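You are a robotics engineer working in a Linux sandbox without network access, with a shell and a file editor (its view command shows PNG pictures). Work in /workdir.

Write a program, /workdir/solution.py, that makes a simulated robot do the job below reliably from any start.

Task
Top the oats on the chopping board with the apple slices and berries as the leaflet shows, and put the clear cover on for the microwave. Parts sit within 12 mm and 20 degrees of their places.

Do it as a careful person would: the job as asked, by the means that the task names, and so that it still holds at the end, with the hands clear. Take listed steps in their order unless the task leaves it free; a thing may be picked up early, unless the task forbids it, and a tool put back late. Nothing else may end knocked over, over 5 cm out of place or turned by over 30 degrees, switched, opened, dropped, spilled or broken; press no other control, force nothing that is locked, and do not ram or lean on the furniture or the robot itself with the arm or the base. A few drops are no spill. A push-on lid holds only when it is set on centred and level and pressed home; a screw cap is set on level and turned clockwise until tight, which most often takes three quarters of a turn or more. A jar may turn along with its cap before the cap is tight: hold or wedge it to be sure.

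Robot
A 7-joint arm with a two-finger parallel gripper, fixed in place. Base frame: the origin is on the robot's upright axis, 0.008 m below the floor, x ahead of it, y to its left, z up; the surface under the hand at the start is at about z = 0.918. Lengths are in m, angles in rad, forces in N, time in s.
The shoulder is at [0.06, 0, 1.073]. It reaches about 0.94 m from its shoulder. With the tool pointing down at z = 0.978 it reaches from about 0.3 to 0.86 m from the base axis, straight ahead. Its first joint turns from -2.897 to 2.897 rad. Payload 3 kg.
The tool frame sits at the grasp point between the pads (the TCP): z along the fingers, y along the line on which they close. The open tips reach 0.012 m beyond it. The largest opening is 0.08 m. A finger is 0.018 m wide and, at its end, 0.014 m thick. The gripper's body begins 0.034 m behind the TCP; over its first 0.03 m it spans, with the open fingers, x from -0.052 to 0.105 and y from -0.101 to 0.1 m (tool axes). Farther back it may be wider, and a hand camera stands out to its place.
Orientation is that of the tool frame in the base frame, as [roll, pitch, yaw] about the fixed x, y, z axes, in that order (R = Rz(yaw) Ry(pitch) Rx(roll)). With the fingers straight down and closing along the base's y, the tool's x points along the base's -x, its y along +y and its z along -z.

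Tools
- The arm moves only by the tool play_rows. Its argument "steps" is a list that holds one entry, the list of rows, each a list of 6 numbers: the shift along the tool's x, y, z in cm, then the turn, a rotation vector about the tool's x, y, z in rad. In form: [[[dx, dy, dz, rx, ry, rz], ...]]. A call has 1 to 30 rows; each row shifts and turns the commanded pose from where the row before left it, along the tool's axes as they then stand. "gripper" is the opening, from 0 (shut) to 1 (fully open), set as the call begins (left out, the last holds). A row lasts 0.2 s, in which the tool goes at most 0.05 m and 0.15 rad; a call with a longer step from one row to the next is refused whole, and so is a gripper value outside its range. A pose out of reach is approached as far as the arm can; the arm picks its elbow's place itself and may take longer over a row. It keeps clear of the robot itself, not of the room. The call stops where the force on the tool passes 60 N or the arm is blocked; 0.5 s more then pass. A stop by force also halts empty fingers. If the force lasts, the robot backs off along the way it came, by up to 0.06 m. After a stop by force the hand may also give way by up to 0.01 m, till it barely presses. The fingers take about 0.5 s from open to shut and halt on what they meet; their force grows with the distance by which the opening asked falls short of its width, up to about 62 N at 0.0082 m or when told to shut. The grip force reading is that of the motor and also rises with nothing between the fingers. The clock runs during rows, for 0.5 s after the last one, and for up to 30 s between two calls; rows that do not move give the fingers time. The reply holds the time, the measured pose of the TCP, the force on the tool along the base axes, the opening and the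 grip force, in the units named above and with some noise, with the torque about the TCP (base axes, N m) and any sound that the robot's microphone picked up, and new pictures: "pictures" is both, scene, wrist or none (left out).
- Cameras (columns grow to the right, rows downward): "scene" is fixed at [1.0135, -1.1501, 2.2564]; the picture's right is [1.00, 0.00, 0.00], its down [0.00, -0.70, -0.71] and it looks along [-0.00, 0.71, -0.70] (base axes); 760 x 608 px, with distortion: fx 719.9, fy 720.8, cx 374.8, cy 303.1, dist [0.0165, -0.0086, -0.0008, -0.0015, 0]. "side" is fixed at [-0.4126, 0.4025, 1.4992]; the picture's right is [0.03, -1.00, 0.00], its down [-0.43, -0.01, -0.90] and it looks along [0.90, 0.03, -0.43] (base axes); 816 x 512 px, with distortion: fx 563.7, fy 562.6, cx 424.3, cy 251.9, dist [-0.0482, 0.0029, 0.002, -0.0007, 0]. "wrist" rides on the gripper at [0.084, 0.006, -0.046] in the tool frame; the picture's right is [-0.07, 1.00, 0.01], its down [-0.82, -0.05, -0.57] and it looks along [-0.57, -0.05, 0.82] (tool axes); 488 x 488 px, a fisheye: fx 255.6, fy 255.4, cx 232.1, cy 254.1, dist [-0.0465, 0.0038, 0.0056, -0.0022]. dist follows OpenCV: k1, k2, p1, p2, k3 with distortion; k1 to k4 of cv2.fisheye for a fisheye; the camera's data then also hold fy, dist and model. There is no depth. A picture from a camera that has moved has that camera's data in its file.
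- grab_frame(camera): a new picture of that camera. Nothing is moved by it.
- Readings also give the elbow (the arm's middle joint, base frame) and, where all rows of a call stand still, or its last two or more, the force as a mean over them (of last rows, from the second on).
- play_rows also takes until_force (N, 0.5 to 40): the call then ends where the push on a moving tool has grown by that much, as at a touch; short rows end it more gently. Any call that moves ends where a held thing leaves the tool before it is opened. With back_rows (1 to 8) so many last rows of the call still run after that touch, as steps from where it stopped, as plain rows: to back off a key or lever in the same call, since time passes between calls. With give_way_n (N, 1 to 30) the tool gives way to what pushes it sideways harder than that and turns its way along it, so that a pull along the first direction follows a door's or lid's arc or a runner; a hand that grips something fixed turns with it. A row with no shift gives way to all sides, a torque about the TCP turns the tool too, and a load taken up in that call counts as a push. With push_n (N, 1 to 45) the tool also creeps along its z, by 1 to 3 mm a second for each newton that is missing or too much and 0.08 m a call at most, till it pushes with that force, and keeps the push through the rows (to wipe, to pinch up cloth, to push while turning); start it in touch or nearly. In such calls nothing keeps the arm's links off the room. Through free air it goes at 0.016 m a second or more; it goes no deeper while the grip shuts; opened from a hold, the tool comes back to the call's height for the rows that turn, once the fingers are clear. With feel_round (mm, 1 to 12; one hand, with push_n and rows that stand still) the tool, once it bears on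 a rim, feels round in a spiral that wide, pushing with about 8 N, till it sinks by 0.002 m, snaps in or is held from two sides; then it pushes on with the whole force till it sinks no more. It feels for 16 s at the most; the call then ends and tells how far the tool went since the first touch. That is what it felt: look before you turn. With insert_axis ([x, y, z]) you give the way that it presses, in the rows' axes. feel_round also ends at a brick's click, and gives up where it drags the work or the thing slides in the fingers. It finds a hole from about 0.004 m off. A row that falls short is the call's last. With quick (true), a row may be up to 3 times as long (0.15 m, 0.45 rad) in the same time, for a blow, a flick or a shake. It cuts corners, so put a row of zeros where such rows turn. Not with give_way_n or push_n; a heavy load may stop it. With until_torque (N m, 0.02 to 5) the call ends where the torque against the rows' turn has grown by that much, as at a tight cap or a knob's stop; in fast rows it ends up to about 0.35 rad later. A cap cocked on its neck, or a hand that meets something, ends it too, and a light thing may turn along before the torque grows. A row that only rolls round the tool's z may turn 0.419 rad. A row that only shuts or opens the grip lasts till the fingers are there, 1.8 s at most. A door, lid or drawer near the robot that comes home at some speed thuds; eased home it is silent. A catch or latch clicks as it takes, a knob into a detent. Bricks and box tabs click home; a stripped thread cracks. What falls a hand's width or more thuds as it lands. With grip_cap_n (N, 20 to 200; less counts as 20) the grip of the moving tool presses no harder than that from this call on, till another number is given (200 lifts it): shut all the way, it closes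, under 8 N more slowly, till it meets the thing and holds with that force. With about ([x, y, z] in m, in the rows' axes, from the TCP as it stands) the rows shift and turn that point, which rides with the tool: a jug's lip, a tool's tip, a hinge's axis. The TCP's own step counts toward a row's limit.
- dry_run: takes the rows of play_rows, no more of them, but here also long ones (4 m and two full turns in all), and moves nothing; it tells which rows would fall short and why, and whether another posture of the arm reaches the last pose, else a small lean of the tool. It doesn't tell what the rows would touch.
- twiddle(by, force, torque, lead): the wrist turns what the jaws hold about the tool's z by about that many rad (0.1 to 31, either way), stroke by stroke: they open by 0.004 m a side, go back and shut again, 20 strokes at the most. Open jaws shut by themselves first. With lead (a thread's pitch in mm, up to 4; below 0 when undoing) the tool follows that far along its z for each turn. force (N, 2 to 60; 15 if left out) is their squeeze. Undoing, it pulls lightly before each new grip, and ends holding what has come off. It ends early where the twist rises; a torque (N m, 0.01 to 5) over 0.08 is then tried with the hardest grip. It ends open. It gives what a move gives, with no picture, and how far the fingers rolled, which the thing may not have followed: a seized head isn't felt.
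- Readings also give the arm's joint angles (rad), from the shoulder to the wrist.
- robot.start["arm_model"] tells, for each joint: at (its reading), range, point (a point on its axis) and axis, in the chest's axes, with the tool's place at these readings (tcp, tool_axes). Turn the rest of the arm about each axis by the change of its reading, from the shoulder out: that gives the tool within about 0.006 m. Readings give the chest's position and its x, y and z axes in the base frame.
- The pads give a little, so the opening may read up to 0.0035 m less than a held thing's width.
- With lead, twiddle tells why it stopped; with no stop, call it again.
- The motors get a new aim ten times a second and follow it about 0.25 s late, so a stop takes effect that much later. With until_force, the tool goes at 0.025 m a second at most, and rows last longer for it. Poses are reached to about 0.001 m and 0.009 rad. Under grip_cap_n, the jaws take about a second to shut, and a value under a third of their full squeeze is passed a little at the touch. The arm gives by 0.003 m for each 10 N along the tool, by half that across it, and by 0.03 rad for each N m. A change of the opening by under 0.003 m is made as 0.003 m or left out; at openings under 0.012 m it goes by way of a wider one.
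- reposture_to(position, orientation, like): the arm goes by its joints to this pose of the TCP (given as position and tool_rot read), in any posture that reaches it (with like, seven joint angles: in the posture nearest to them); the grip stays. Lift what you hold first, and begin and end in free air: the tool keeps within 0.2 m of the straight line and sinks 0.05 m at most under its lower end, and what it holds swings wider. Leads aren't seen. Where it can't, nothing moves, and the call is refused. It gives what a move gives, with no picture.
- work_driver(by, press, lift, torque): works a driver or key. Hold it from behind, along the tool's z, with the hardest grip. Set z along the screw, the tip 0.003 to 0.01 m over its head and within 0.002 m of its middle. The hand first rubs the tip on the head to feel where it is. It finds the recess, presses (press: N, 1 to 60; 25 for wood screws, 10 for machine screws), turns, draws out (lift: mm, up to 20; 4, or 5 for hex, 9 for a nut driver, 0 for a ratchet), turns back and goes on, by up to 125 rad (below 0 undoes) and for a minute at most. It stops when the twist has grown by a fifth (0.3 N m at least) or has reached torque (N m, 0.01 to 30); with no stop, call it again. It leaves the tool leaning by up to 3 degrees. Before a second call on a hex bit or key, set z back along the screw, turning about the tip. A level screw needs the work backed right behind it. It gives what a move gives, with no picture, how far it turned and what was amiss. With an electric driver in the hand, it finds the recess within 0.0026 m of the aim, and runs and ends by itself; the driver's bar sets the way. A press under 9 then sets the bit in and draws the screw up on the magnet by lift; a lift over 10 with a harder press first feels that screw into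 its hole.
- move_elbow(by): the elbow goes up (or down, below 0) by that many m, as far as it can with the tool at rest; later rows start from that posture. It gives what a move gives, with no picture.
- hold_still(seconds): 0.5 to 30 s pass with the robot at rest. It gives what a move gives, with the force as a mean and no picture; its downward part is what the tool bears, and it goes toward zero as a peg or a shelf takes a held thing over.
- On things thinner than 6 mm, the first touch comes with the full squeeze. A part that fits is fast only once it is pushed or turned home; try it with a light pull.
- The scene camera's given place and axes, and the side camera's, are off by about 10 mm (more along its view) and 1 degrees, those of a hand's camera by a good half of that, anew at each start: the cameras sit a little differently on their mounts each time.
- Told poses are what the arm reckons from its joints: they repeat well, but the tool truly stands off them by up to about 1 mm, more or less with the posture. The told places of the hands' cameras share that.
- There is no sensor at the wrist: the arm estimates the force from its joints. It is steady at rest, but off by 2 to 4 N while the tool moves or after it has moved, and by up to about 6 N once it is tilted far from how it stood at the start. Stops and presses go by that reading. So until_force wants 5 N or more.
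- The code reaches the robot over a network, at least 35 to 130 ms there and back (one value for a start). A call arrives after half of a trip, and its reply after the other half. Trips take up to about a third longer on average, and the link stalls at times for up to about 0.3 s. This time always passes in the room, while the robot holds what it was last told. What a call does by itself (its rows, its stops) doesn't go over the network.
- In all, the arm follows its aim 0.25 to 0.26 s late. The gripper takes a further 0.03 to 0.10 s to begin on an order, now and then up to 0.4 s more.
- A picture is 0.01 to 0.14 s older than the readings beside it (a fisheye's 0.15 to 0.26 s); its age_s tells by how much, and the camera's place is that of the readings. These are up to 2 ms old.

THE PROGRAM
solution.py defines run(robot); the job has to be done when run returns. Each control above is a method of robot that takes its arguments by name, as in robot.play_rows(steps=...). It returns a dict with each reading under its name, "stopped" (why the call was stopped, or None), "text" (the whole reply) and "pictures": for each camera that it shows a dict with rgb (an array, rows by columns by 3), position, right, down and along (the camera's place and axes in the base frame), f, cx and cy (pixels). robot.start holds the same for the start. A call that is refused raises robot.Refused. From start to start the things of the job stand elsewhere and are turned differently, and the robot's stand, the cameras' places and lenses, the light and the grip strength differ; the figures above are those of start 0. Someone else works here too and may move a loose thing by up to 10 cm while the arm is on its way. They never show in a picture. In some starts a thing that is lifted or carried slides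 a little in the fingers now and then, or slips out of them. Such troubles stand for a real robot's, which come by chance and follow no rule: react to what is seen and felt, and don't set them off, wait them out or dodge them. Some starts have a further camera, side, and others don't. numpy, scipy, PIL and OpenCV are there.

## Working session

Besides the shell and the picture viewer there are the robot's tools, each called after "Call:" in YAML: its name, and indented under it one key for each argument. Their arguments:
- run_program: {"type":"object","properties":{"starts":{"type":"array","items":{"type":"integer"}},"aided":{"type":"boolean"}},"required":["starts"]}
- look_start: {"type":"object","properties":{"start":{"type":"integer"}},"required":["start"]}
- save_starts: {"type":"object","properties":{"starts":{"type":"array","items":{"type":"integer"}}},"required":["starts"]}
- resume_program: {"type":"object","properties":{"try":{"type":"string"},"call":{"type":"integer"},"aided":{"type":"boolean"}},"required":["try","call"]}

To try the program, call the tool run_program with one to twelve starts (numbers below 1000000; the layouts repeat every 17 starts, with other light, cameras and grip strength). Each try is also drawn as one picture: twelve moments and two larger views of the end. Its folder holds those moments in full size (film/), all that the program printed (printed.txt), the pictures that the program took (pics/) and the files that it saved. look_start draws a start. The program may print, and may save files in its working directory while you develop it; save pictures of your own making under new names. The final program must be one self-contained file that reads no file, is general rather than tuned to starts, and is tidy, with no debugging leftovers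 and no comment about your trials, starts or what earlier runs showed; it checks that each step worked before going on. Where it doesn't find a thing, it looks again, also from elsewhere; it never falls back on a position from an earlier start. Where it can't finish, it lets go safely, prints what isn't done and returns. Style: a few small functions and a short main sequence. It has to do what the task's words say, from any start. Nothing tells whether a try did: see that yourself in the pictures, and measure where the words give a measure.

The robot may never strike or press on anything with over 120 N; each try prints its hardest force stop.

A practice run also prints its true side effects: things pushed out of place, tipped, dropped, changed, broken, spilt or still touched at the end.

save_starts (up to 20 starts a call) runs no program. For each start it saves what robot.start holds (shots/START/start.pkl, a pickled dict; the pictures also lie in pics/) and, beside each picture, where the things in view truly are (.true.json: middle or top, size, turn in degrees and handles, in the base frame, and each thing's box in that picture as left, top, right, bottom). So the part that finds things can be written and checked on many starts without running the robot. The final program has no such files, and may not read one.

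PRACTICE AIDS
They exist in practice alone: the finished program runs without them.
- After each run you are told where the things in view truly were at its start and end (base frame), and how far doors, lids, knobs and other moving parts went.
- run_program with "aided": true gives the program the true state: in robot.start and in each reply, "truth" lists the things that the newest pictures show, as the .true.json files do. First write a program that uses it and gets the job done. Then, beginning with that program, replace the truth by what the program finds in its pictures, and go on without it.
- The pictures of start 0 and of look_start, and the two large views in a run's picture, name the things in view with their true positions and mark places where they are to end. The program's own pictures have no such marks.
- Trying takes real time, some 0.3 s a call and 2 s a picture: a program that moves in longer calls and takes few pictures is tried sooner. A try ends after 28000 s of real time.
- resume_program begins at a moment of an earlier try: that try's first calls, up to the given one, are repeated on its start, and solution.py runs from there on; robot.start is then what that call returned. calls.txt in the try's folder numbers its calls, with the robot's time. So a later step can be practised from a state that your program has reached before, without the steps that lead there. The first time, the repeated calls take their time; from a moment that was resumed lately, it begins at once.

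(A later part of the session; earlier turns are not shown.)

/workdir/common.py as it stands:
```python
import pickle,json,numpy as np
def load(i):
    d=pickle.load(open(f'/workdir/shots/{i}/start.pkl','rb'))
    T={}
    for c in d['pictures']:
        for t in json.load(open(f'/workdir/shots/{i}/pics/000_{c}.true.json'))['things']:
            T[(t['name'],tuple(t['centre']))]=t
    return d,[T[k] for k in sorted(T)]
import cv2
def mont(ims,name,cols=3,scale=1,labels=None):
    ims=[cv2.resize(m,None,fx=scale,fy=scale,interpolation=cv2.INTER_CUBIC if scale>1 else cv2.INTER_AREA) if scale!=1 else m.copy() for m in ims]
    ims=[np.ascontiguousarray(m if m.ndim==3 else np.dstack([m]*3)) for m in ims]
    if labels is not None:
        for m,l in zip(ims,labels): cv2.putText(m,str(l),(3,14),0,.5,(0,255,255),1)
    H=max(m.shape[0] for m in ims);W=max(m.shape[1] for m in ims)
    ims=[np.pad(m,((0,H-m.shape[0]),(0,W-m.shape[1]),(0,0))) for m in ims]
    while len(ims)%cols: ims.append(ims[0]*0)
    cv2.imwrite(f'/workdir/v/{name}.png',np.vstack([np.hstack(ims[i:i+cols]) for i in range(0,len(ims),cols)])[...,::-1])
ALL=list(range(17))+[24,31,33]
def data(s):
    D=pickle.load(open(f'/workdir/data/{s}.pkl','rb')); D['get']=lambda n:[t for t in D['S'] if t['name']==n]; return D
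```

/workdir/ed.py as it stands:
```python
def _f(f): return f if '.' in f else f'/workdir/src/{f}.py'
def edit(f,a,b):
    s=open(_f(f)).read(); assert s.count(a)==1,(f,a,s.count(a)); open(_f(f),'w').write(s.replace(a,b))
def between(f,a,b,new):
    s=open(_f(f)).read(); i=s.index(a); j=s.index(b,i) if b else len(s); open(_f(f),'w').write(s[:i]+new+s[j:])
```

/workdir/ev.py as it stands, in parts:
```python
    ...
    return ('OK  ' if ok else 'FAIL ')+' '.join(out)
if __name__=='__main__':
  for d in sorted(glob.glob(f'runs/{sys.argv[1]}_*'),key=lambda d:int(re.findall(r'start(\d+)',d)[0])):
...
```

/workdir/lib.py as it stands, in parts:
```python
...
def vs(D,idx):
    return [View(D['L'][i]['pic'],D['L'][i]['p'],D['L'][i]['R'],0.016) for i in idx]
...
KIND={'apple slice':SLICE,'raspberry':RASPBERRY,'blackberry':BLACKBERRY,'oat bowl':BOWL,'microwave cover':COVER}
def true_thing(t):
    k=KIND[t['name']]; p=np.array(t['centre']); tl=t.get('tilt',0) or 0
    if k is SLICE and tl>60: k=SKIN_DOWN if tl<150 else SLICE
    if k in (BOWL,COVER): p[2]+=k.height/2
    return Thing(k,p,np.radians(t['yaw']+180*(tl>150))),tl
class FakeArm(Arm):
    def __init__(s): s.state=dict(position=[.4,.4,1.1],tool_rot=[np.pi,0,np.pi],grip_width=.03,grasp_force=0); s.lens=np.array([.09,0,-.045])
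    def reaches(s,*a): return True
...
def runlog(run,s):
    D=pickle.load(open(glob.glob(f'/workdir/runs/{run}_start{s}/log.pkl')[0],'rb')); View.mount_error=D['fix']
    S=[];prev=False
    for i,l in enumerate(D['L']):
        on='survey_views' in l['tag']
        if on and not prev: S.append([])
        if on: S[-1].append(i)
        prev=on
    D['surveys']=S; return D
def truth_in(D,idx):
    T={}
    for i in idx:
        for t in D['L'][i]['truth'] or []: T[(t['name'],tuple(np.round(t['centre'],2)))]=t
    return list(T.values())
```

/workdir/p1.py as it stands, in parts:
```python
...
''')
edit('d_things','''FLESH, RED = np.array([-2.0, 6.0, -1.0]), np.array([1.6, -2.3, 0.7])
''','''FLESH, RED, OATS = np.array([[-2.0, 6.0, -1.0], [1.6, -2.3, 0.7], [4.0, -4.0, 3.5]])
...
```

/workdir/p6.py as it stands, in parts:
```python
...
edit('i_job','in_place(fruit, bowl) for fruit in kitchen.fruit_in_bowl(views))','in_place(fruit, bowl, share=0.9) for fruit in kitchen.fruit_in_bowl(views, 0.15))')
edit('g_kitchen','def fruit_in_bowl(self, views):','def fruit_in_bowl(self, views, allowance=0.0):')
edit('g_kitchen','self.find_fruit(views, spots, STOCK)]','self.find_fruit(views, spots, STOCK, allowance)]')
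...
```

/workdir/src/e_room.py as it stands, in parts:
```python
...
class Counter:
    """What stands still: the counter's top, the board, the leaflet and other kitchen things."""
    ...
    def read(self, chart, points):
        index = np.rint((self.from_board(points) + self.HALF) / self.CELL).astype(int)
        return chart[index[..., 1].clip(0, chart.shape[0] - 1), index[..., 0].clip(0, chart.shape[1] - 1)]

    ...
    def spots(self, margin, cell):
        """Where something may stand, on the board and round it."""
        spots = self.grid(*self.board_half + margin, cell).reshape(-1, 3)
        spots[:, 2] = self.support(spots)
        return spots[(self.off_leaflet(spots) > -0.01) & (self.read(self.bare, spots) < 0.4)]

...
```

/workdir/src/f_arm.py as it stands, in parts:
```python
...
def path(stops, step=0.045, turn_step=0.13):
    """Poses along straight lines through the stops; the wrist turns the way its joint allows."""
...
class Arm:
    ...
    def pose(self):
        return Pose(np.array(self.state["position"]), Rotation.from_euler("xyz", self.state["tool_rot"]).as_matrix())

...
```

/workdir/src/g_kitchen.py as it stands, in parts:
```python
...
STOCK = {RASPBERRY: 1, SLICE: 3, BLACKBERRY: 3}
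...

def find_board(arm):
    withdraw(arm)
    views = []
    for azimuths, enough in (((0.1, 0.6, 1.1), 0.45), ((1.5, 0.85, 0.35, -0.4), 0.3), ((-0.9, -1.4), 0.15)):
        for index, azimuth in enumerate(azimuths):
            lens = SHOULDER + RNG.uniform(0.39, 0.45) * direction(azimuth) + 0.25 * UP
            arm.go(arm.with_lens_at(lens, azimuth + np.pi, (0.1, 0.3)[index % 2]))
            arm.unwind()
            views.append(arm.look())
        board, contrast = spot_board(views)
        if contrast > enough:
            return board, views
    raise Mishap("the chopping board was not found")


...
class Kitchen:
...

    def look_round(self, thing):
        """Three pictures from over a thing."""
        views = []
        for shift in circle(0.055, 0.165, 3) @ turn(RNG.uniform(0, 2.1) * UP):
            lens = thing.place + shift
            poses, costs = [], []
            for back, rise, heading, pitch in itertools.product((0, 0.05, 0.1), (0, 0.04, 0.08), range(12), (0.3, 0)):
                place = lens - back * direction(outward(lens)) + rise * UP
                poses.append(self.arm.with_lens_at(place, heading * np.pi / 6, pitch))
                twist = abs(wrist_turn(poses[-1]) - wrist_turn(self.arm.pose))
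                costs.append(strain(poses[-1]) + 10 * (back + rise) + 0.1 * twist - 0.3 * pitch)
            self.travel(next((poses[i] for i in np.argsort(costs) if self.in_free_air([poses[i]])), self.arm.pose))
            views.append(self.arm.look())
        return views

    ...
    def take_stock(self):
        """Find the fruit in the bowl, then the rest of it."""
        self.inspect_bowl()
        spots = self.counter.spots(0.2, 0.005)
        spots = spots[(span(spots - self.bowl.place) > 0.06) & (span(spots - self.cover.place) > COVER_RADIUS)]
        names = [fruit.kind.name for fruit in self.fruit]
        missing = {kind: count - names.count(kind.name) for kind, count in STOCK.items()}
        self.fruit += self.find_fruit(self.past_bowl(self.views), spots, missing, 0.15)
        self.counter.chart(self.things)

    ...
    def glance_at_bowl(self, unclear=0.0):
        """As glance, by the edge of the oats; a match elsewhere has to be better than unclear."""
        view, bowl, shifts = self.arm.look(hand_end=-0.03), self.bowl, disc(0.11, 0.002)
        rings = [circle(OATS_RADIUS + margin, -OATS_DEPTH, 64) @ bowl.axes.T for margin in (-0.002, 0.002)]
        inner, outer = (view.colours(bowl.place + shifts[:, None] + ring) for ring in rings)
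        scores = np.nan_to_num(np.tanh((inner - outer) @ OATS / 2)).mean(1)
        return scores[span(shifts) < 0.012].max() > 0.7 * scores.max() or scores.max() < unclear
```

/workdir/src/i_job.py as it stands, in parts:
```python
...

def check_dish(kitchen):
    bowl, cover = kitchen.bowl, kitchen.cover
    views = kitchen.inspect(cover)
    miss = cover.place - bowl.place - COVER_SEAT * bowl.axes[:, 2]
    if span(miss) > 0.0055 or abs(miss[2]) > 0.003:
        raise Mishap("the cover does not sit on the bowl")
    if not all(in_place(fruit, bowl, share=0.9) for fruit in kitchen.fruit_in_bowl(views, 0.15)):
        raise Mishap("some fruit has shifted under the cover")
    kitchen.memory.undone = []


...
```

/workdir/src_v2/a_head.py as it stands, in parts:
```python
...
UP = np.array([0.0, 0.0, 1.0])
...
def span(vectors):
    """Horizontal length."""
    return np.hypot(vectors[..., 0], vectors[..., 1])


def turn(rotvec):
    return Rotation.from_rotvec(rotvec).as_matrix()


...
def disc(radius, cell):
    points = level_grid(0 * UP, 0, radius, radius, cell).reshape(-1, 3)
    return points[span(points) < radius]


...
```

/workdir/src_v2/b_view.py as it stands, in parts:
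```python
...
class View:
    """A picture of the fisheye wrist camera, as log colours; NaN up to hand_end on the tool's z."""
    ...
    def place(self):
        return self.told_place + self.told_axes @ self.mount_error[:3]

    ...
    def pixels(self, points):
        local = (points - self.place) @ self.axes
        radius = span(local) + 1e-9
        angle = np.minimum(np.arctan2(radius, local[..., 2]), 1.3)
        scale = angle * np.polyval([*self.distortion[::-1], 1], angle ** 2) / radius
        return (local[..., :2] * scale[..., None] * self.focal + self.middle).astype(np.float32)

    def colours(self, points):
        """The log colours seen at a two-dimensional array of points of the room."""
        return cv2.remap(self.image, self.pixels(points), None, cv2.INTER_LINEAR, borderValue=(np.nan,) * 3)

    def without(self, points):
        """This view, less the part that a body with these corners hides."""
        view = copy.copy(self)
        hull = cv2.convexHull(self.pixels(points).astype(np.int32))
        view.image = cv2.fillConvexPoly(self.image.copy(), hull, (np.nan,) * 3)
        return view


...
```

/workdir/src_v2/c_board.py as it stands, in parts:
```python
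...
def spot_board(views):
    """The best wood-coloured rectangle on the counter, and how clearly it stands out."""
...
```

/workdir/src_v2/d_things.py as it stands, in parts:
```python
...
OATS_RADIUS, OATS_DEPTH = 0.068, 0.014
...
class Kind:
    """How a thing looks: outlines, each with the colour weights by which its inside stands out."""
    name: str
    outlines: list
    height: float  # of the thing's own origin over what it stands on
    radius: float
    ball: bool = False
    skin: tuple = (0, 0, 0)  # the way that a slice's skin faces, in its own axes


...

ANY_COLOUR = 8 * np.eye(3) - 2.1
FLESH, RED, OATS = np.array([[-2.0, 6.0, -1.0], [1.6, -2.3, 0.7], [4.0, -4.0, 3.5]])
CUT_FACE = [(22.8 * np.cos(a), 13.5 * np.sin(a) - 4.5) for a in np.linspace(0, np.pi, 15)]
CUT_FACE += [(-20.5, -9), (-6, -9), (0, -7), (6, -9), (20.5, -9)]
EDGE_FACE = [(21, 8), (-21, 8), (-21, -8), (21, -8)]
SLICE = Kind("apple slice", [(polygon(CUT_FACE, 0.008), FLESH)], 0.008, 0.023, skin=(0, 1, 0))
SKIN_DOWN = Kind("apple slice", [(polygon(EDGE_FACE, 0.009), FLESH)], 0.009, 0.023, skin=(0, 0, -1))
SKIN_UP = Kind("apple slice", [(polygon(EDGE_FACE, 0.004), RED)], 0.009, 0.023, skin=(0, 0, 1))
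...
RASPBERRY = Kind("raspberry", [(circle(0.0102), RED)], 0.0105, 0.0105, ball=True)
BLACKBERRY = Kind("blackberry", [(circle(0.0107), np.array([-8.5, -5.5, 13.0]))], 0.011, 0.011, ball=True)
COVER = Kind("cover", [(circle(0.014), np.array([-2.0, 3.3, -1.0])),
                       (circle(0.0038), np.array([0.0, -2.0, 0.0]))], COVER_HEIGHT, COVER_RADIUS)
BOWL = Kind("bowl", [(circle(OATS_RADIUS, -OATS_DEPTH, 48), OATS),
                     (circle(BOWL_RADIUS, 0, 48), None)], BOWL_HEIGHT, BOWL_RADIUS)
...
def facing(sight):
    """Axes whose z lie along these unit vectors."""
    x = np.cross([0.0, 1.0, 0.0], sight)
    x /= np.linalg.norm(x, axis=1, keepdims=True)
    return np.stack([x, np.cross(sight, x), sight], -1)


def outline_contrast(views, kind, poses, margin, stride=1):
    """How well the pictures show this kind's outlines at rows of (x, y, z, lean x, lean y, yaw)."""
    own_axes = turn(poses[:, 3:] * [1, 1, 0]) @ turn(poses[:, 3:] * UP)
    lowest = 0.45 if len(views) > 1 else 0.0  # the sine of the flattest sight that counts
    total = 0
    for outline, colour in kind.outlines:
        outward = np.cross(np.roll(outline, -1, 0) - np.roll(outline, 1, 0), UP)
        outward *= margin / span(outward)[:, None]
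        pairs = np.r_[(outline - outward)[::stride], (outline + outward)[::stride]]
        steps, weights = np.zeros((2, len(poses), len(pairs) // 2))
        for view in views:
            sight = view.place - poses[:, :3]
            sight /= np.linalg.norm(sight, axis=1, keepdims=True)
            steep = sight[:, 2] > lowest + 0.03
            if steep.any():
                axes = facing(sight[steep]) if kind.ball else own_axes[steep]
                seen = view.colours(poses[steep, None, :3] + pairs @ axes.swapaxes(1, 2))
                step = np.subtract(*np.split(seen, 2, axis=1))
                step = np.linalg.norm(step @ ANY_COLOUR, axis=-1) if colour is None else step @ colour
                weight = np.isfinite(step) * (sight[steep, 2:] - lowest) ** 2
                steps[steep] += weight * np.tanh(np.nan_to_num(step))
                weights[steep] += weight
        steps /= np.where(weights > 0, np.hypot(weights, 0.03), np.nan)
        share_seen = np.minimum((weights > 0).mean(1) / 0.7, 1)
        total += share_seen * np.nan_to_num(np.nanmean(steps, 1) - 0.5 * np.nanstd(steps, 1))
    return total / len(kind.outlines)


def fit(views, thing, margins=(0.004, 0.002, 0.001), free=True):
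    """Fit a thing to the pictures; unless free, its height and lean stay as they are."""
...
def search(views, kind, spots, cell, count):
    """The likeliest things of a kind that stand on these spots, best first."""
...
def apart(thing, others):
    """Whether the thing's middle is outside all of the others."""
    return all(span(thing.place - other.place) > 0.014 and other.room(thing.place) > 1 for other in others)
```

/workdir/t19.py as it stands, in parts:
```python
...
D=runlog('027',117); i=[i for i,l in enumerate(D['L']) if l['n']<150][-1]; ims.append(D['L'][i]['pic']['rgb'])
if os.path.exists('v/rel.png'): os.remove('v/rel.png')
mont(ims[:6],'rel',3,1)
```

Call:
run_program:
  starts: [207,208,215,205,202,209,217]
  aided: true

```text
start 207: the program ran to its end; ended at 558 s after 373 calls; force stops 0; side effects: none; picture: runs/033_start207/film.png
truly, at the start (base frame, m): oat bowl middle [0.489, 0.322, 0.947], turned -50.0 degrees; apple slice middle [0.76, 0.314, 0.921], turned -87.0 degrees; blackberry middle [0.557, 0.391, 0.924], turned 112.0 degrees; apple slice middle [0.55, 0.569, 0.921], turned -13.0 degrees; blackberry middle [0.692, 0.326, 0.924], turned -16.0 degrees; apple slice middle [0.663, 0.462, 0.921], turned 162.0 degrees; blackberry middle [0.714, 0.364, 0.924], turned 122.0 degrees; raspberry middle [0.668, 0.35, 0.924], turned 89.0 degrees; microwave cover middle [0.41, 0.546, 0.946], turned -166.0 degrees
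truly, at the end (base frame, m): oat bowl middle [0.468, 0.389, 0.947], turned -53.0 degrees; apple slice middle [0.474, 0.348, 0.974], turned -83.0 degrees; blackberry middle [0.508, 0.372, 0.977], turned 88.0 degrees; apple slice middle [0.501, 0.413, 0.974], turned 37.0 degrees; blackberry middle [0.463, 0.433, 0.977], turned 7.0 degrees; apple slice middle [0.431, 0.404, 0.974], turned 158.0 degrees; blackberry middle [0.433, 0.361, 0.977], turned 99.0 degrees; raspberry middle [0.466, 0.39, 0.977], turned 133.0 degrees; microwave cover middle [0.467, 0.392, 1.004], turned 168.0 degrees; chopping board middle [0.537, 0.435, 0.907], turned -50.0 degrees; apple middle [0.295, 0.655, 0.933], turned -175.0 degrees; leaflet middle [0.648, 0.716, 1.036], turned -51.0 degrees
truly, parts that move: kitchen scale tare button slides from 0 (shut) to 2 (open) mm: -0 at the start, -0 to -0 on the way, -0 at the end
The oats are topped and covered.

start 208: the program ran to its end; ended at 606 s after 403 calls; force stops 0; side effects: none; picture: runs/033_start208/film.png
truly, at the start (base frame, m): oat bowl middle [0.51, 0.396, 0.967], turned -34.0 degrees; apple slice middle [0.535, 0.188, 0.942], turned 4.0 degrees; blackberry middle [0.614, 0.214, 0.945], turned -84.0 degrees; apple slice middle [0.387, 0.383, 0.942], turned -72.0 degrees; blackberry middle [0.407, 0.287, 0.931], turned -119.0 degrees; apple slice middle [0.673, 0.309, 0.942], turned 59.0 degrees; blackberry middle [0.544, 0.212, 0.945], turned 16.0 degrees; raspberry middle [0.679, 0.22, 0.944], turned 78.0 degrees; microwave cover middle [0.375, 0.53, 0.967], turned -155.0 degrees; apple middle [0.243, 0.622, 0.953], turned -142.0 degrees; pot holder middle [0.176, 0.785, 0.923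], its own corners [[0.035, 0.811, 0.924], [0.133, 0.651, 0.923], [0.31, 0.76, 0.923], [0.212, 0.919, 0.924]], 100% lying open
truly, at the end (base frame, m): oat bowl middle [0.51, 0.396, 0.967], turned -34.0 degrees; apple slice middle [0.47, 0.399, 0.995], turned 176.0 degrees; blackberry middle [0.485, 0.359, 0.998], turned -88.0 degrees; apple slice middle [0.528, 0.361, 0.995], turned -64.0 degrees; blackberry middle [0.554, 0.393, 0.997], turned 162.0 degrees; apple slice middle [0.533, 0.429, 0.995], turned 56.0 degrees; blackberry middle [0.49, 0.435, 0.998], turned 58.0 degrees; raspberry middle [0.507, 0.397, 0.997], turned 171.0 degrees; microwave cover middle [0.511, 0.396, 1.025], turned -159.0 degrees; chopping board middle [0.505, 0.404, 0.927], turned -52.0 degrees; leaflet middle [0.618, 0.664, 1.059], turned -53.0 degrees; apple middle [0.243, 0.622, 0.953], turned -142.0 degrees
truly, parts that move: kitchen scale tare button slides from 0 (shut) to 2 (open) mm: -0 at the start, -0 to -0 on the way, -0 at the end
The oats are topped and covered.

start 215: the program ran to its end; ended at 616 s after 407 calls; force stops 0; side effects: none; picture: runs/033_start215/film.png
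truly, at the start (base frame, m): oat bowl middle [0.556, 0.438, 0.966], turned -34.0 degrees; apple slice middle [0.631, 0.541, 0.94], turned -6.0 degrees; blackberry middle [0.708, 0.4, 0.943], turned 70.0 degrees; apple slice middle [0.756, 0.442, 0.94], turned 136.0 degrees; blackberry middle [0.486, 0.325, 0.928], turned -17.0 degrees; apple slice middle [0.429, 0.419, 0.94], turned -29.0 degrees; blackberry middle [0.588, 0.283, 0.943], turned 29.0 degrees; raspberry middle [0.704, 0.271, 0.943], turned 86.0 degrees; microwave cover middle [0.444, 0.581, 0.965], turned -85.0 degrees; chopping board middle [0.568, 0.454, 0.925], turned -44.0 degrees
truly, at the end (base frame, m): oat bowl middle [0.491, 0.431, 0.966], turned -34.0 degrees; apple slice middle [0.51, 0.395, 0.993], turned -63.0 degrees; blackberry middle [0.467, 0.394, 0.996], turned 51.0 degrees; apple slice middle [0.514, 0.466, 0.993], turned 56.0 degrees; blackberry middle [0.536, 0.429, 0.996], turned -64.0 degrees; apple slice middle [0.453, 0.433, 0.993], turned 176.0 degrees; blackberry middle [0.472, 0.469, 0.996], turned 71.0 degrees; raspberry middle [0.488, 0.432, 0.996], turned -180.0 degrees; microwave cover middle [0.491, 0.431, 1.023], turned -88.0 degrees; apple middle [0.278, 0.637, 0.95], turned -155.0 degrees; chopping board middle [0.568, 0.454, 0.925], turned -44.0 degrees; leaflet middle [0.642, 0.741, 1.048], turned -44.0 degrees; pot holder middle [0.19, 0.789, 0.921], its own corners [[0.046, 0.797, 0.921], [0.164, 0.651, 0.92], [0.326, 0.781, 0.921], [0.208, 0.927, 0.921]], 100% lying open
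truly, parts that move: kitchen scale tare button slides from 0 (shut) to 2 (open) mm: -0 at the start, -0 to -0 on the way, -0 at the end
The oats are topped and covered.

start 205: the program ran to its end; ended at 526 s after 321 calls; force stops 0; side effects: none; picture: runs/033_start205/film.png
truly, at the start (base frame, m): oat bowl middle [0.54, 0.387, 0.95], turned -39.0 degrees; apple slice middle [0.64, 0.166, 0.924], turned -111.0 degrees; blackberry middle [0.775, 0.331, 0.927], turned -97.0 degrees; apple slice middle [0.507, 0.271, 0.924], turned -127.0 degrees; blackberry middle [0.678, 0.141, 0.912], turned -129.0 degrees; apple slice middle [0.625, 0.316, 0.924], turned 115.0 degrees; blackberry middle [0.755, 0.287, 0.927], turned -112.0 degrees; raspberry middle [0.437, 0.31, 0.927], turned 46.0 degrees; microwave cover middle [0.419, 0.505, 0.949], turned 52.0 degrees
truly, at the end (base frame, m): oat bowl middle [0.54, 0.387, 0.95], turned -39.0 degrees; apple slice middle [0.566, 0.419, 0.977], turned 52.0 degrees; blackberry middle [0.512, 0.353, 0.98], turned -91.0 degrees; apple slice middle [0.499, 0.394, 0.977], turned 172.0 degrees; blackberry middle [0.582, 0.38, 0.98], turned -124.0 degrees; apple slice middle [0.554, 0.35, 0.977], turned -70.0 degrees; blackberry middle [0.524, 0.428, 0.98], turned -77.0 degrees; raspberry middle [0.536, 0.388, 0.98], turned -1.0 degrees; microwave cover middle [0.542, 0.386, 1.007], turned 42.0 degrees; chopping board middle [0.524, 0.4, 0.909], turned -39.0 degrees; leaflet middle [0.557, 0.712, 1.033], turned -40.0 degrees; apple middle [0.224, 0.554, 0.934], turned -82.0 degrees
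The oats are topped and covered.

start 202: the program ran to its end; ended at 909 s after 531 calls; force stops 0; side effects: quarter cup was pushed out of place; picture: runs/033_start202/film.png
truly, at the start (base frame, m): oat bowl middle [0.494, 0.453, 0.96], turned -39.0 degrees; apple slice middle [0.382, 0.396, 0.929], turned 26.0 degrees; blackberry middle [0.632, 0.423, 0.937], turned -135.0 degrees; apple slice middle [0.619, 0.256, 0.934], turned -121.0 degrees; blackberry middle [0.54, 0.241, 0.922], turned -13.0 degrees; apple slice middle [0.584, 0.302, 0.934], turned 92.0 degrees; blackberry middle [0.702, 0.381, 0.937], turned -7.0 degrees; raspberry middle [0.656, 0.538, 0.922], turned -103.0 degrees; microwave cover middle [0.335, 0.588, 0.959], turned 2.0 degrees; apple middle [0.202, 0.639, 0.944], turned -129.0 degrees
truly, at the end (base frame, m): oat bowl middle [0.494, 0.453, 0.96], turned -39.0 degrees; apple slice middle [0.51, 0.416, 0.987], turned -69.0 degrees; blackberry middle [0.538, 0.447, 0.99], turned -129.0 degrees; apple slice middle [0.453, 0.459, 0.987], turned 171.0 degrees; blackberry middle [0.479, 0.491, 0.99], turned 22.0 degrees; apple slice middle [0.521, 0.485, 0.987], turned 51.0 degrees; blackberry middle [0.465, 0.417, 0.99], turned -31.0 degrees; raspberry middle [0.491, 0.454, 0.989], turned 165.0 degrees; microwave cover middle [0.495, 0.452, 1.017], turned -7.0 degrees; chopping board middle [0.491, 0.474, 0.919], turned -39.0 degrees; quarter-cup measure middle [0.627, 0.3, 0.935], turned -6.0 degrees; leaflet middle [0.517, 0.758, 1.044], turned -36.0 degrees; apple middle [0.202, 0.639, 0.944], turned -129.0 degrees; spoon middle [0.75, 0.548, 0.92], turned -82.0 degrees
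truly, parts that move: kitchen scale tare button slides from 0 (shut) to 2 (open) mm: -0 at the start, -0 to -0 on the way, -0 at the end
Looking again: the cover is not where it was seen. / Looking again: the apple slice is not where it was seen. / Looking again: the apple slice is not where it was seen. / The oats are topped and covered.

start 209: the program ran to its end; ended at 624 s after 391 calls; force stops 0; side effects: none; picture: runs/033_start209/film.png
truly, at the start (base frame, m): oat bowl middle [0.645, 0.342, 0.966], turned -42.0 degrees; apple slice middle [0.453, 0.387, 0.94], turned 20.0 degrees; blackberry middle [0.814, 0.346, 0.929], turned -131.0 degrees; apple slice middle [0.689, 0.092, 0.926], turned 16.0 degrees; blackberry middle [0.68, 0.447, 0.944], turned -173.0 degrees; apple slice middle [0.667, 0.201, 0.94], turned 173.0 degrees; blackberry middle [0.759, 0.18, 0.944], turned 161.0 degrees; raspberry middle [0.672, 0.143, 0.943], turned 124.0 degrees; microwave cover middle [0.511, 0.495, 0.965], turned 135.0 degrees; chopping board middle [0.62, 0.371, 0.925], turned -50.0 degrees
truly, at the end (base frame, m): oat bowl middle [0.591, 0.31, 0.966], turned -43.0 degrees; apple slice middle [0.549, 0.321, 0.993], turned 166.0 degrees; blackberry middle [0.635, 0.301, 0.997], turned -8.0 degrees; apple slice middle [0.62, 0.341, 0.993], turned 47.0 degrees; blackberry middle [0.561, 0.278, 0.997], turned -141.0 degrees; apple slice middle [0.603, 0.272, 0.993], turned -73.0 degrees; blackberry middle [0.578, 0.35, 0.997], turned -150.0 degrees; raspberry middle [0.591, 0.307, 0.996], turned 165.0 degrees; microwave cover middle [0.591, 0.31, 1.024], turned 123.0 degrees; chopping board middle [0.62, 0.371, 0.925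], turned -50.0 degrees; apple middle [0.372, 0.565, 0.951], turned -116.0 degrees; leaflet middle [0.726, 0.606, 1.045], turned -49.0 degrees
truly, parts that move: kitchen scale tare button slides from 0 (shut) to 2 (open) mm: -0 at the start, -0 to -0 on the way, -0 at the end
The oats are topped and covered.

start 217: the program ran to its end; ended at 664 s after 413 calls; force stops 0; side effects: none; picture: runs/033_start217/film.png
truly, at the start (base frame, m): oat bowl middle [0.461, 0.311, 0.948], turned 39.0 degrees; apple slice middle [0.548, 0.451, 0.925], turned 51.0 degrees; blackberry middle [0.586, 0.257, 0.929], turned -6.0 degrees; apple slice middle [0.612, 0.521, 0.925], turned -71.0 degrees; blackberry middle [0.682, 0.249, 0.929], turned -136.0 degrees; apple slice middle [0.771, 0.275, 0.925], turned 50.0 degrees; blackberry middle [0.636, 0.186, 0.929], turned -150.0 degrees; raspberry middle [0.618, 0.399, 0.928], turned 2.0 degrees; microwave cover middle [0.372, 0.506, 0.95], turned 19.0 degrees; chopping board middle [0.546, 0.421, 0.911], turned -52.0 degrees
truly, at the end (base frame, m): oat bowl middle [0.479, 0.364, 0.951], turned 38.0 degrees; apple slice middle [0.52, 0.371, 0.978], turned 9.0 degrees; blackberry middle [0.435, 0.357, 0.982], turned 78.0 degrees; apple slice middle [0.453, 0.398, 0.978], turned 127.0 degrees; blackberry middle [0.507, 0.329, 0.982], turned -84.0 degrees; apple slice middle [0.464, 0.328, 0.978], turned -112.0 degrees; blackberry middle [0.495, 0.404, 0.982], turned -142.0 degrees; raspberry middle [0.483, 0.364, 0.981], turned 3.0 degrees; microwave cover middle [0.482, 0.361, 1.008], turned -2.0 degrees; chopping board middle [0.546, 0.421, 0.911], turned -52.0 degrees; apple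 middle [0.287, 0.636, 0.937], turned -139.0 degrees; leaflet middle [0.667, 0.697, 1.043], turned -51.0 degrees
truly, parts that move: kitchen scale tare button slides from 0 (shut) to 2 (open) mm: -0 at the start, -0 to -0 on the way, -0 at the end
The oats are topped and covered.
```

```bash
cd /workdir && export OMP_NUM_THREADS=1 OPENBLAS_NUM_THREADS=1; cat > t26.py <<'E'
import re,glob,numpy as np,collections,sys
R=collections.defaultdict(list)
for f in sum([glob.glob(f'runs/{r}_*/log.txt') for r in sys.argv[1:]],[]):
    cov=False
    for l in open(f):
        if l.startswith('PLAN'): cov=' cover ' in l
        if l.startswith('SURVEY'): cov=False
        m=re.match(r'  m(\d+) (\S+) \[(.*?)\] y\S+ l(\d+) q(\S+) err\[(.*?)\]',l)
        if not m: continue
        z=float(m[3].split()[2]); e=np.linalg.norm([float(x) for x in m[6].split()])
        where='cov' if cov else '' if m[2] in('bowl','cover') else 'in' if z>.962 else 'out'
        R[m[2],where,'true' if e<14 else 'FALSE'].append((float(m[5]),f[5:8]+'_'+f[14:17],e))
for k in sorted(R):
    v=sorted(R[k]); q=[x[0] for x in v]; ex=v[:3] if k[2]=='true' else v[:-4:-1]
    print(*k,len(q),np.percentile(q,[1,5,50]).round(2),[x[:2] for x in ex],'err',np.percentile([x[2] for x in v],[50,99,100]).round(1) if k[2]=='true' else '')
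E
python3 t26.py 026 027 031 033; cat > t24.py <<'E'
from lib import *
import os
ims=[]
for r,s in (('031',117),('033',202)):
    D=runlog(r,s)
    for p in ([.847,.359,.927],[.382,.396,.929]):
        idx=[i for i,l in enumerate(D['L']) if l['tag'][-1]=='look_round' and span(l['pic']['position']-np.array(p))<(.16 if p[0]>.5 else .07)][:3]
        for v in vs(D,idx):
            c=v.pixels(np.array(p)); ims.append(cv2.getRectSubPix(v.rgb,(110,110),tuple(map(float,c))))
os.remove('v/rel.png'); mont(ims,'rel',6,2)
E
python3 t24.py
```

```text
apple cov true 69 [0.42 0.43 0.59] [(0.41, '033_215'), (0.42, '031_117'), (0.43, '026_104')] err [1.1 2.3 2.4]
apple in true 591 [0.57 0.69 0.91] [(0.53, '031_111'), (0.55, '031_111'), (0.55, '031_111')] err [1.2 2.6 6.5]
apple out FALSE 5 [0.24 0.26 0.42] [(0.51, '031_111'), (0.42, '033_202'), (0.42, '031_117')] err 
apple out true 106 [0.7  0.84 0.96] [(0.64, '033_215'), (0.7, '031_111'), (0.7, '031_111')] err [1.  2.1 2.5]
apple(skin) out FALSE 3 [0.31 0.33 0.61] [(0.62, '031_117'), (0.61, '033_202'), (0.3, '031_117')] err 
apple(skin) out true 5 [0.92 0.92 0.95] [(0.92, '027_108'), (0.92, '031_116'), (0.95, '027_108')] err [1.1 1.7 1.7]
apple(skinup) out FALSE 1 [0.37 0.37 0.37] [(0.37, '031_117')] err 
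black cov true 75 [0.36 0.42 0.62] [(0.36, '027_117'), (0.36, '031_117'), (0.38, '026_105')] err [1.2 3.  5.5]
black in FALSE 4 [0.5  0.5  0.52] [(0.55, '031_111'), (0.53, '031_111'), (0.52, '031_111')] err 
black in true 186 [0.79 0.85 0.99] [(0.69, '031_111'), (0.77, '031_111'), (0.79, '031_111')] err [1.3 6.2 6.8]
black out FALSE 4 [0.37 0.37 0.4 ] [(0.42, '031_111'), (0.41, '031_111'), (0.38, '031_111')] err 
black out true 87 [0.8  0.84 1.  ] [(0.79, '031_116'), (0.8, '027_108'), (0.81, '031_116')] err [1.  2.4 2.5]
bowl  true 306 [0.61 0.7  0.79] [(0.52, '031_111'), (0.54, '031_111'), (0.58, '031_111')] err [ 1.1  2.8 11.2]
bowl cov true 2 [0.8 0.8 0.8] [(0.8, '026_104'), (0.8, '026_105')] err [1.  1.1 1.1]
cover  FALSE 1 [0.38 0.38 0.38] [(0.38, '033_202')] err 
cover  true 26 [0.93 0.93 0.96] [(0.93, '026_105'), (0.93, '026_105'), (0.93, '033_208')] err [1.1 2.  2. ]
cover cov true 26 [0.93 0.93 0.95] [(0.93, '026_105'), (0.93, '026_105'), (0.93, '026_109')] err [1.1 3.9 4.3]
raspb cov true 2 [0.86 0.86 0.9 ] [(0.86, '026_105'), (0.95, '026_104')] err [1.3 1.5 1.5]
raspb in true 121 [0.78 0.82 0.91] [(0.76, '031_111'), (0.77, '031_111'), (0.81, '031_111')] err [1.1 4.8 5.9]
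raspb out true 31 [0.8  0.82 0.9 ] [(0.8, '033_208'), (0.81, '026_110'), (0.83, '026_105')] err [1.  2.2 2.4]
```

View /workdir/v/rel.png

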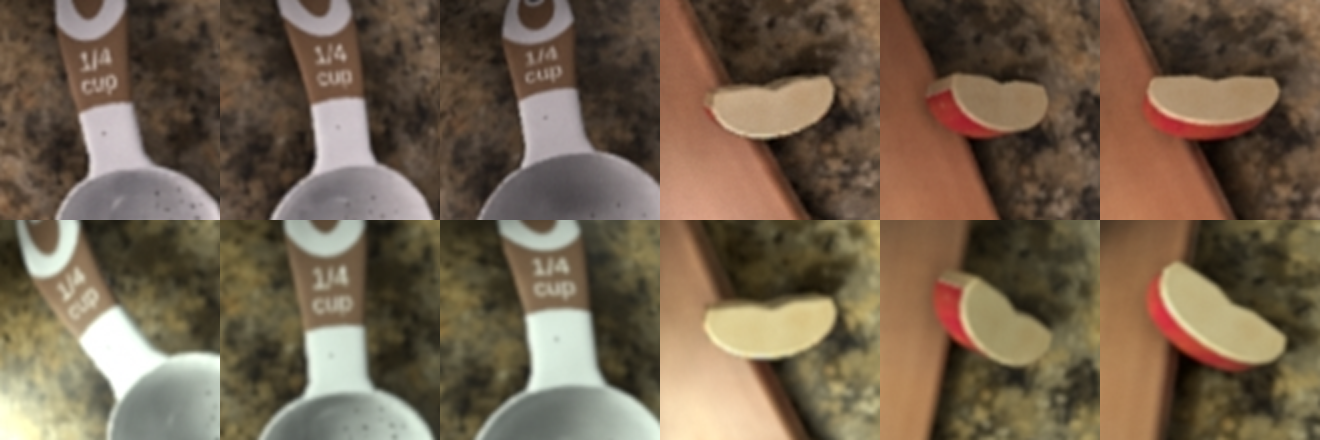

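```bash
cd /workdir && export OMP_NUM_THREADS=1 OPENBLAS_NUM_THREADS=1; cp -r src src_v3; cat > p.py <<'E'
from ed import *
edit('d_things','''"""How a thing looks: outlines, each with the colour weights by which its inside stands out."""''','''"""How a thing looks: outlines, each with the tint by which its inside stands out (None: any)."""''')
between('d_things','ANY_COLOUR =','CUT_FACE = ','''def fleshy(colours):
    return colours @ [-2, 6, -1]


def red(colours):
    return colours @ [1.6, -2.3, 0.7]


def green(colours):
    return colours @ [-2, 3.3, -1]


def dark(colours):
    return colours @ [0, -2, 0]


def oaten(colours):
    return colours @ [4, -4, 3.5]


def inky(colours):
    """High for dark blue; not for glare."""
    return colours @ [-8.5, -5.5, 13] - 6 * np.maximum(colours[..., 2] - 4.9, 0)


ANY_COLOUR = 8 * np.eye(3) - 2.1
''')
s=open('src/d_things.py').read()
for a,b in [('), FLESH)','), fleshy)'),('), RED)','), red)'),('np.array([-8.5, -5.5, 13.0])','inky'),('np.array([-2.0, 3.3, -1.0])','green'),('np.array([0.0, -2.0, 0.0])','dark'),('48), OATS)','48), oaten)')]:
    assert a in s,a; s=s.replace(a,b)
open('src/d_things.py','w').write(s)
between('d_things','                step = np.subtract(','                weight = ','''                inner, outer = np.split(seen, 2, axis=1)
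                step = tint(inner) - tint(outer) if tint else np.linalg.norm((inner - outer) @ ANY_COLOUR, axis=-1)
''')
edit('d_things','for outline, colour in','for outline, tint in')
edit('g_kitchen','(inner - outer) @ OATS / 2','oaten(inner - outer) / 2')
E
python3 p.py; cat > t27.py <<'E'
"""collect true and false candidates from logged surveys and close-ups"""
from lib import *
import lib
from multiprocessing import Pool
cv2.setNumThreads(1)
RUNS=[('031',111),('033',215),('033',207),('033',209),('033',205),('033',208),('033',202),('033',217),('031',117),('031',116),('031',118)]+[('026',x) for x in (102,104,105,106,109,110)]+[('027',x) for x in (103,107,108,112,113,114,115)]
def groups(D):
    L=D['L']; G=[]; i=0
    while i<len(L):
        if L[i]['tag'][-1]=='find_board':
            j=i
            while j<len(L) and L[j]['tag'][-1] in('find_board','survey_views') and not (j>i and L[j]['tag'][-1]=='find_board' and L[j-1]['tag'][-1]=='survey_views'): j+=1
            G.append(('survey',list(range(i,j)))); i=j
        elif all(l['tag'][-1]=='look_round' for l in L[i:i+3]) and i+2<len(L):
            G.append((L[i]['tag'][0],[i,i+1,i+2])); i+=3
        else:
            if L[i]['tag'][-1]=='glance': G.append(('glance',[i]))
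            i+=1
    return G
def trues(D,idx): return [true_thing(t) for t in truth_in(D,idx) if t['name'] in KIND]
def is_true(t,T): return any(x.kind.name==t.kind.name and np.linalg.norm(x.place-t.place)<.016 for x,_ in T)
def other(t,T): return not all(apart(t,[x]) for x,_ in T if x.kind not in(BOWL,COVER) and (x.kind is RASPBERRY or x.kind.name==t.kind.name))
def one(a):
    D=runlog(*a); out=[]; ns=nb=0
    for tag,idx in groups(D):
        T=trues(D,idx); B=[t for t,_ in T if t.kind is BOWL]; hide=B[0].hull if B and tag in('survey','serve','glance') else None
        if tag=='survey':
            ns+=1
            if ns>(5 if a[1]==111 else 1): continue
        if tag=='inspect_bowl':
            nb+=1
            if nb%3 or nb>(24 if a[1]==111 else 9): continue
        V=vs(D,idx); W=V if hide is None else [v.without(hide) for v in V]; C=[]
        lens=np.mean([v.place for v in V],0); F=[t for t,tl in T if t.kind not in(BOWL,COVER) and (t.kind.ball or not 8<tl<80)]
        if tag=='survey':
            c=Counter(V,spot_board(V[:-11])[0]); View.mount_error=D['fix']; sp=c.spots(.2,.005); cv=[t for t,_ in T if t.kind is COVER][0]
            sp=sp[(span(sp-B[0].place)>.06)&(span(sp-cv.place)>.081)]
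            C=[t for k in STOCK for t in search(W,k,sp,.005,12)]; F=[t for t in F if t.place[2]<.962]
        elif tag in('inspect_bowl','check_dish') and B:
            sp=B[0].place+disc(.06,.004)-OATS_DEPTH*UP; C=[t for k in STOCK for t in search(W,k,sp,.005,7)]; F=[t for t in F if t.place[2]>.962]
        elif tag in('serve','glance') and F:
            f=min(F,key=lambda t:span(t.place-(lens if tag=='serve' else D['L'][idx[0]]['p']))); F=[f]*int(f.place[2]<.962)
        else: continue
        R=[(fit(W,t,(.0015,),free=False),1) for t in F]+[(t,0) for t in C if not is_true(t,T) and not other(t,T)]
        out.append((a,tag,idx,hide,[(KS.index(t.kind),np.r_[t.place,t.lean,t.yaw],ok) for t,ok in R]))
    return out
KS=[SLICE,SKIN_DOWN,SKIN_UP,RASPBERRY,BLACKBERRY]
if __name__=='__main__':
    with Pool(2) as p: pickle.dump(sum(p.map(one,RUNS,1),[]),open('data/cands.pkl','wb'))
E
time python3 t27.py
```

```text
real	5m54.797s
user	11m19.259s
sys	0m4.719s
```

```bash
cd /workdir && export OMP_NUM_THREADS=1 OPENBLAS_NUM_THREADS=1; cat > t28.py <<'E'
"""rescore stored candidates with variants"""
from t27 import *
import lib,collections,os
def sample(V,kind,pose,margin=.0025):
    o=kind.outlines[0][0]; n=np.cross(np.roll(o,-1,0)-np.roll(o,1,0),UP); n*=margin/span(n)[:,None]; P=np.r_[o-n,o+n]; low=.45*(len(V)>1); C=[];W=[]
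    for v in V:
        s=v.place-pose[:3]; s/=np.linalg.norm(s)
        if s[2]>low+.03:
            ax=facing(s[None])[0] if kind.ball else turn(pose[3:]*[1,1,0])@turn(pose[3:]*UP)
            C.append(v.colours((pose[:3]+P@ax.T)[None])[0]); W.append((s[2]-low)**2)
    return np.exp(np.array(C))-8,np.array(W)
if not os.path.exists('data/samples.pkl'):
    S=[];cur=None
    for a,tag,idx,hide,R in pickle.load(open('data/cands.pkl','rb')):
        if a!=cur: D=runlog(*a); cur=a
        V=vs(D,idx); V=V if hide is None else [v.without(hide) for v in V]
        S+=[(a[1],tag,k,ok,pose,*sample(V,KS[k],pose)) for k,pose,ok in R]
    pickle.dump([s for s in S if len(s[-1])],open('data/samples.pkl','wb'))
S=pickle.load(open('data/samples.pkl','rb'))
def q(s,tone,tint):
    t=tint(tone(s[-2])); step=np.subtract(*np.split(t,2,1)); w=np.isfinite(step)*s[-1][:,None]; st=(w*np.tanh(np.nan_to_num(step))).sum(0); w=w.sum(0)
    st/=np.where(w>0,np.hypot(w,.03),np.nan); return min((w>0).mean()/.7,1)*np.nan_to_num(np.nanmean(st)-.5*np.nanstd(st))
def rep(name,ks,tone,tint):
    R=collections.defaultdict(list)
    for s in S:
        if s[2] in ks: R[s[1],s[3]].append(q(s,tone,tint))
    f=lambda v,p:' '.join(f'{x*100:3.0f}' for x in np.percentile(v,p)) if v else ''
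    print(f'{name:16s}',' | '.join(f'{t[:3]} {f(R[t,1],[0,3,50])} /{f(R[t,0],[100,97])}' for t in ('survey','serve','glance','inspect_bowl','check_dish')))
plain=lambda v:np.log(v+8)
knee=lambda a,b:(lambda v:np.log(v+8+np.maximum(v-a,0)**2/b))
if __name__=='__main__':
  for k,t in ((0,4.9),(3,4.9),(6,4.9),(10,5.1),(3,4.6)): rep(f'black {k},{t}',[4],plain,lambda c:c@[-8.5,-5.5,13]-k*np.maximum(c[...,2]-t,0))
  for n,tone in (('plain',plain),('180/60',knee(180,60)),('200/15',knee(200,15))):
    for w in ([-2,6,-1],[-2,7,-3],[-1,7,-4]): rep(f'{n} {w}'.replace(', ',','),[0,1],tone,lambda c:c@w)
  rep('skinup',[2],plain,red); rep('rasp',[3],plain,red)
E
python3 t28.py
```

```text
black 0,4.9      sur  47  51  95 / 74  62 | ser   0  80  99 / | gla -50  -0  99 / | ins  67  78  99 / 42  31 | che  20  35  60 / 41  33
black 3,4.9      sur  65  69  95 / 70  62 | ser   0  80  99 / | gla  -4  19  99 / | ins  83  84  99 / 46  34 | che  35  37  62 / 42  39
black 6,4.9      sur  66  77  95 / 70  62 | ser   0  80  99 / | gla   0  32  99 / | ins  84  87  99 / 47  38 | che  32  35  62 / 45  43
black 10,5.1     sur  65  71  95 / 71  62 | ser   0  80  99 / | gla   0  26  99 / | ins  82  84  99 / 43  35 | che  30  36  59 / 54  42
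black 3,4.6      sur  66  80  95 / 72  62 | ser   0  80 100 / | gla   0  32  99 / | ins  86  88  99 / 51  38 | che  30  36  62 / 45  40
plain [-2,6,-1]  sur  78  83  94 / 55  51 | ser  61  76  96 / | gla  43  64  95 / | ins  51  60  91 / 50  40 | che  27  34  56 / 38  35
plain [-2,7,-3]  sur  33  46  84 / 49  41 | ser  22  36  87 / | gla   9  32  84 / | ins  28  33  82 / 40  30 | che  27  32  51 / 28  27
plain [-1,7,-4]  sur -12   8  75 / 49  41 | ser -21  -4  78 / | gla -49  -4  72 / | ins   5  12  79 / 39  26 | che  32  37  56 / 32  27
180/60 [-2,6,-1] sur  86  89  96 / 58  53 | ser  79  90  97 / | gla  61  76  97 / | ins  62  74  94 / 50  40 | che  29  36  59 / 47  41
180/60 [-2,7,-3] sur  65  70  90 / 54  44 | ser  49  63  90 / | gla  22  51  89 / | ins  38  51  87 / 40  31 | che  27  36  53 / 39  35
180/60 [-1,7,-4] sur  49  52  84 / 52  44 | ser  27  29  84 / | gla -11  27  82 / | ins  21  34  86 / 40  30 | che  31  42  57 / 39  35
200/15 [-2,6,-1] sur  82  86  96 / 61  55 | ser  79  89  97 / | gla  64  78  97 / | ins  67  74  93 / 50  41 | che  27  35  58 / 48  43
200/15 [-2,7,-3] sur  53  59  88 / 58  46 | ser  48  62  89 / | gla  27  44  88 / | ins  44  58  86 / 46  31 | che  25  32  52 / 40  35
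200/15 [-1,7,-4] sur  39  45  85 / 56  45 | ser  25  43  84 / | gla   1  14  80 / | ins  28  48  85 / 47  30 | che  26  34  56 / 40  33
skinup           sur  / 43  41 | ser  / | gla  / | ins  /  6   6 | che  /  6   6
rasp             sur  71  74  80 / 43  32 | ser  80  81  90 / | gla  72  76  87 / | ins  82  83  89 / 19   9 | che -12 -12  -4 /  8   7
```

```bash
cd /workdir && export OMP_NUM_THREADS=1 OPENBLAS_NUM_THREADS=1; cat > t29.py <<'E'
from t28 import *
tone=knee(180,60)
for k,t in ((0,4.9),(3,4.6),(5,4.6),(3,4.3),(6,4.9)): rep(f'black {k},{t}',[4],tone,lambda c:c@[-8.5,-5.5,13]-k*np.maximum(c[...,2]-t,0))
for sc in (.6,.35): rep(f'black x{sc}',[4],tone,lambda c:sc*c@[-8.5,-5.5,13]-3*np.maximum(c[...,2]-4.6,0))
for w in ([-2,5,0],[-1.4,4.2,-.7],[-3,6,-.5],[-4,7,-1]): rep(f'{w}'.replace(', ',','),[0,1],tone,lambda c:c@w)
rep('rasp',[3],tone,red)
ims=[];lab=[]
ink=lambda c:c@[-8.5,-5.5,13]-3*np.maximum(c[...,2]-4.6,0)
for ks,tint,tag,ok,n in (([4],ink,'survey',0,8),([4],ink,'survey',1,3),([0,1],fleshy,'survey',0,4),([0,1],fleshy,'inspect_bowl',0,3)):
    for s in sorted((s for s in S if s[2] in ks and s[1]==tag and s[3]==ok),key=lambda s:q(s,tone,tint)*(1 if ok else -1))[:n]:
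        a=[a for a in RUNS if a[1]==s[0]][0]; D=runlog(*a); idx=[c[2] for c in pickle.load(open('data/cands.pkl','rb')) if c[0]==a and any(np.allclose(r[1],s[4]) for r in c[4])][0]
        v=min(vs(D,idx),key=lambda v:span(v.place-s[4][:3])+9*np.isnan(v.colours(s[4][None,None,:3])).any())
        ims.append(cv2.getRectSubPix(v.rgb,(70,70),tuple(map(float,v.pixels(s[4][:3]))))); lab.append(f'{s[0]} {ok} {q(s,tone,tint):.2f}')
os.remove('v/rel.png'); mont(ims,'rel',9,2,labels=lab)
E
python3 t29.py
```

```text
black 0,4.9      sur  65  68  95 / 71  62 | ser   0  80 100 / | gla   0  28  99 / | ins  81  83  99 / 47  36 | che -46  13  59 / 41  35
black 3,4.6      sur  66  83  96 / 72  62 | ser   0  80 100 / | gla   0  46  99 / | ins  86  89  99 / 51  41 | che   1  34  61 / 45  41
black 5,4.6      sur  66  83  96 / 73  63 | ser   0  80 100 / | gla   0  46  99 / | ins  85  89  99 / 53  45 | che  32  33  61 / 47  43
black 3,4.3      sur  66  84  97 / 76  63 | ser   0  80 100 / | gla   0  46  99 / | ins  89  90 100 / 55  44 | che   1  34  61 / 46  41
black 6,4.9      sur  66  80  95 / 70  62 | ser   0  80 100 / | gla   0  41  99 / | ins  84  88  99 / 52  41 | che  31  35  61 / 46  44
black x0.6       sur  53  68  91 / 59  53 | ser   0  67  98 / | gla   0  41  97 / | ins  78  82  96 / 46  37 | che  19  19  45 / 37  33
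black x0.35      sur  37  49  83 / 58  48 | ser   0  48  92 / | gla   0  31  89 / | ins  58  64  85 / 51  30 | che   4   8  31 / 29  26
[-2,5,0]         sur  87  90  96 / 58  54 | ser  81  91  97 / | gla  64  76  97 / | ins  68  77  93 / 50  40 | che  27  30  56 / 47  41
[-1.4,4.2,-0.7]  sur  76  80  91 / 49  47 | ser  72  80  92 / | gla  55  66  91 / | ins  57  66  86 / 41  33 | che  21  26  46 / 39  35
[-3,6,-0.5]      sur  85  88  95 / 55  51 | ser  80  89  96 / | gla  64  74  96 / | ins  65  70  91 / 46  37 | che  21  27  50 / 43  38
[-4,7,-1]        sur  81  82  93 / 58  48 | ser  75  84  95 / | gla  64  71  95 / | ins  54  66  87 / 41  33 | che  17  19  43 / 38  34
rasp             sur  71  74  79 / 42  32 | ser  80  81  90 / | gla  72  76  88 / | ins  82  84  89 / 19   9 | che -14 -12  -4 /  8   7
```

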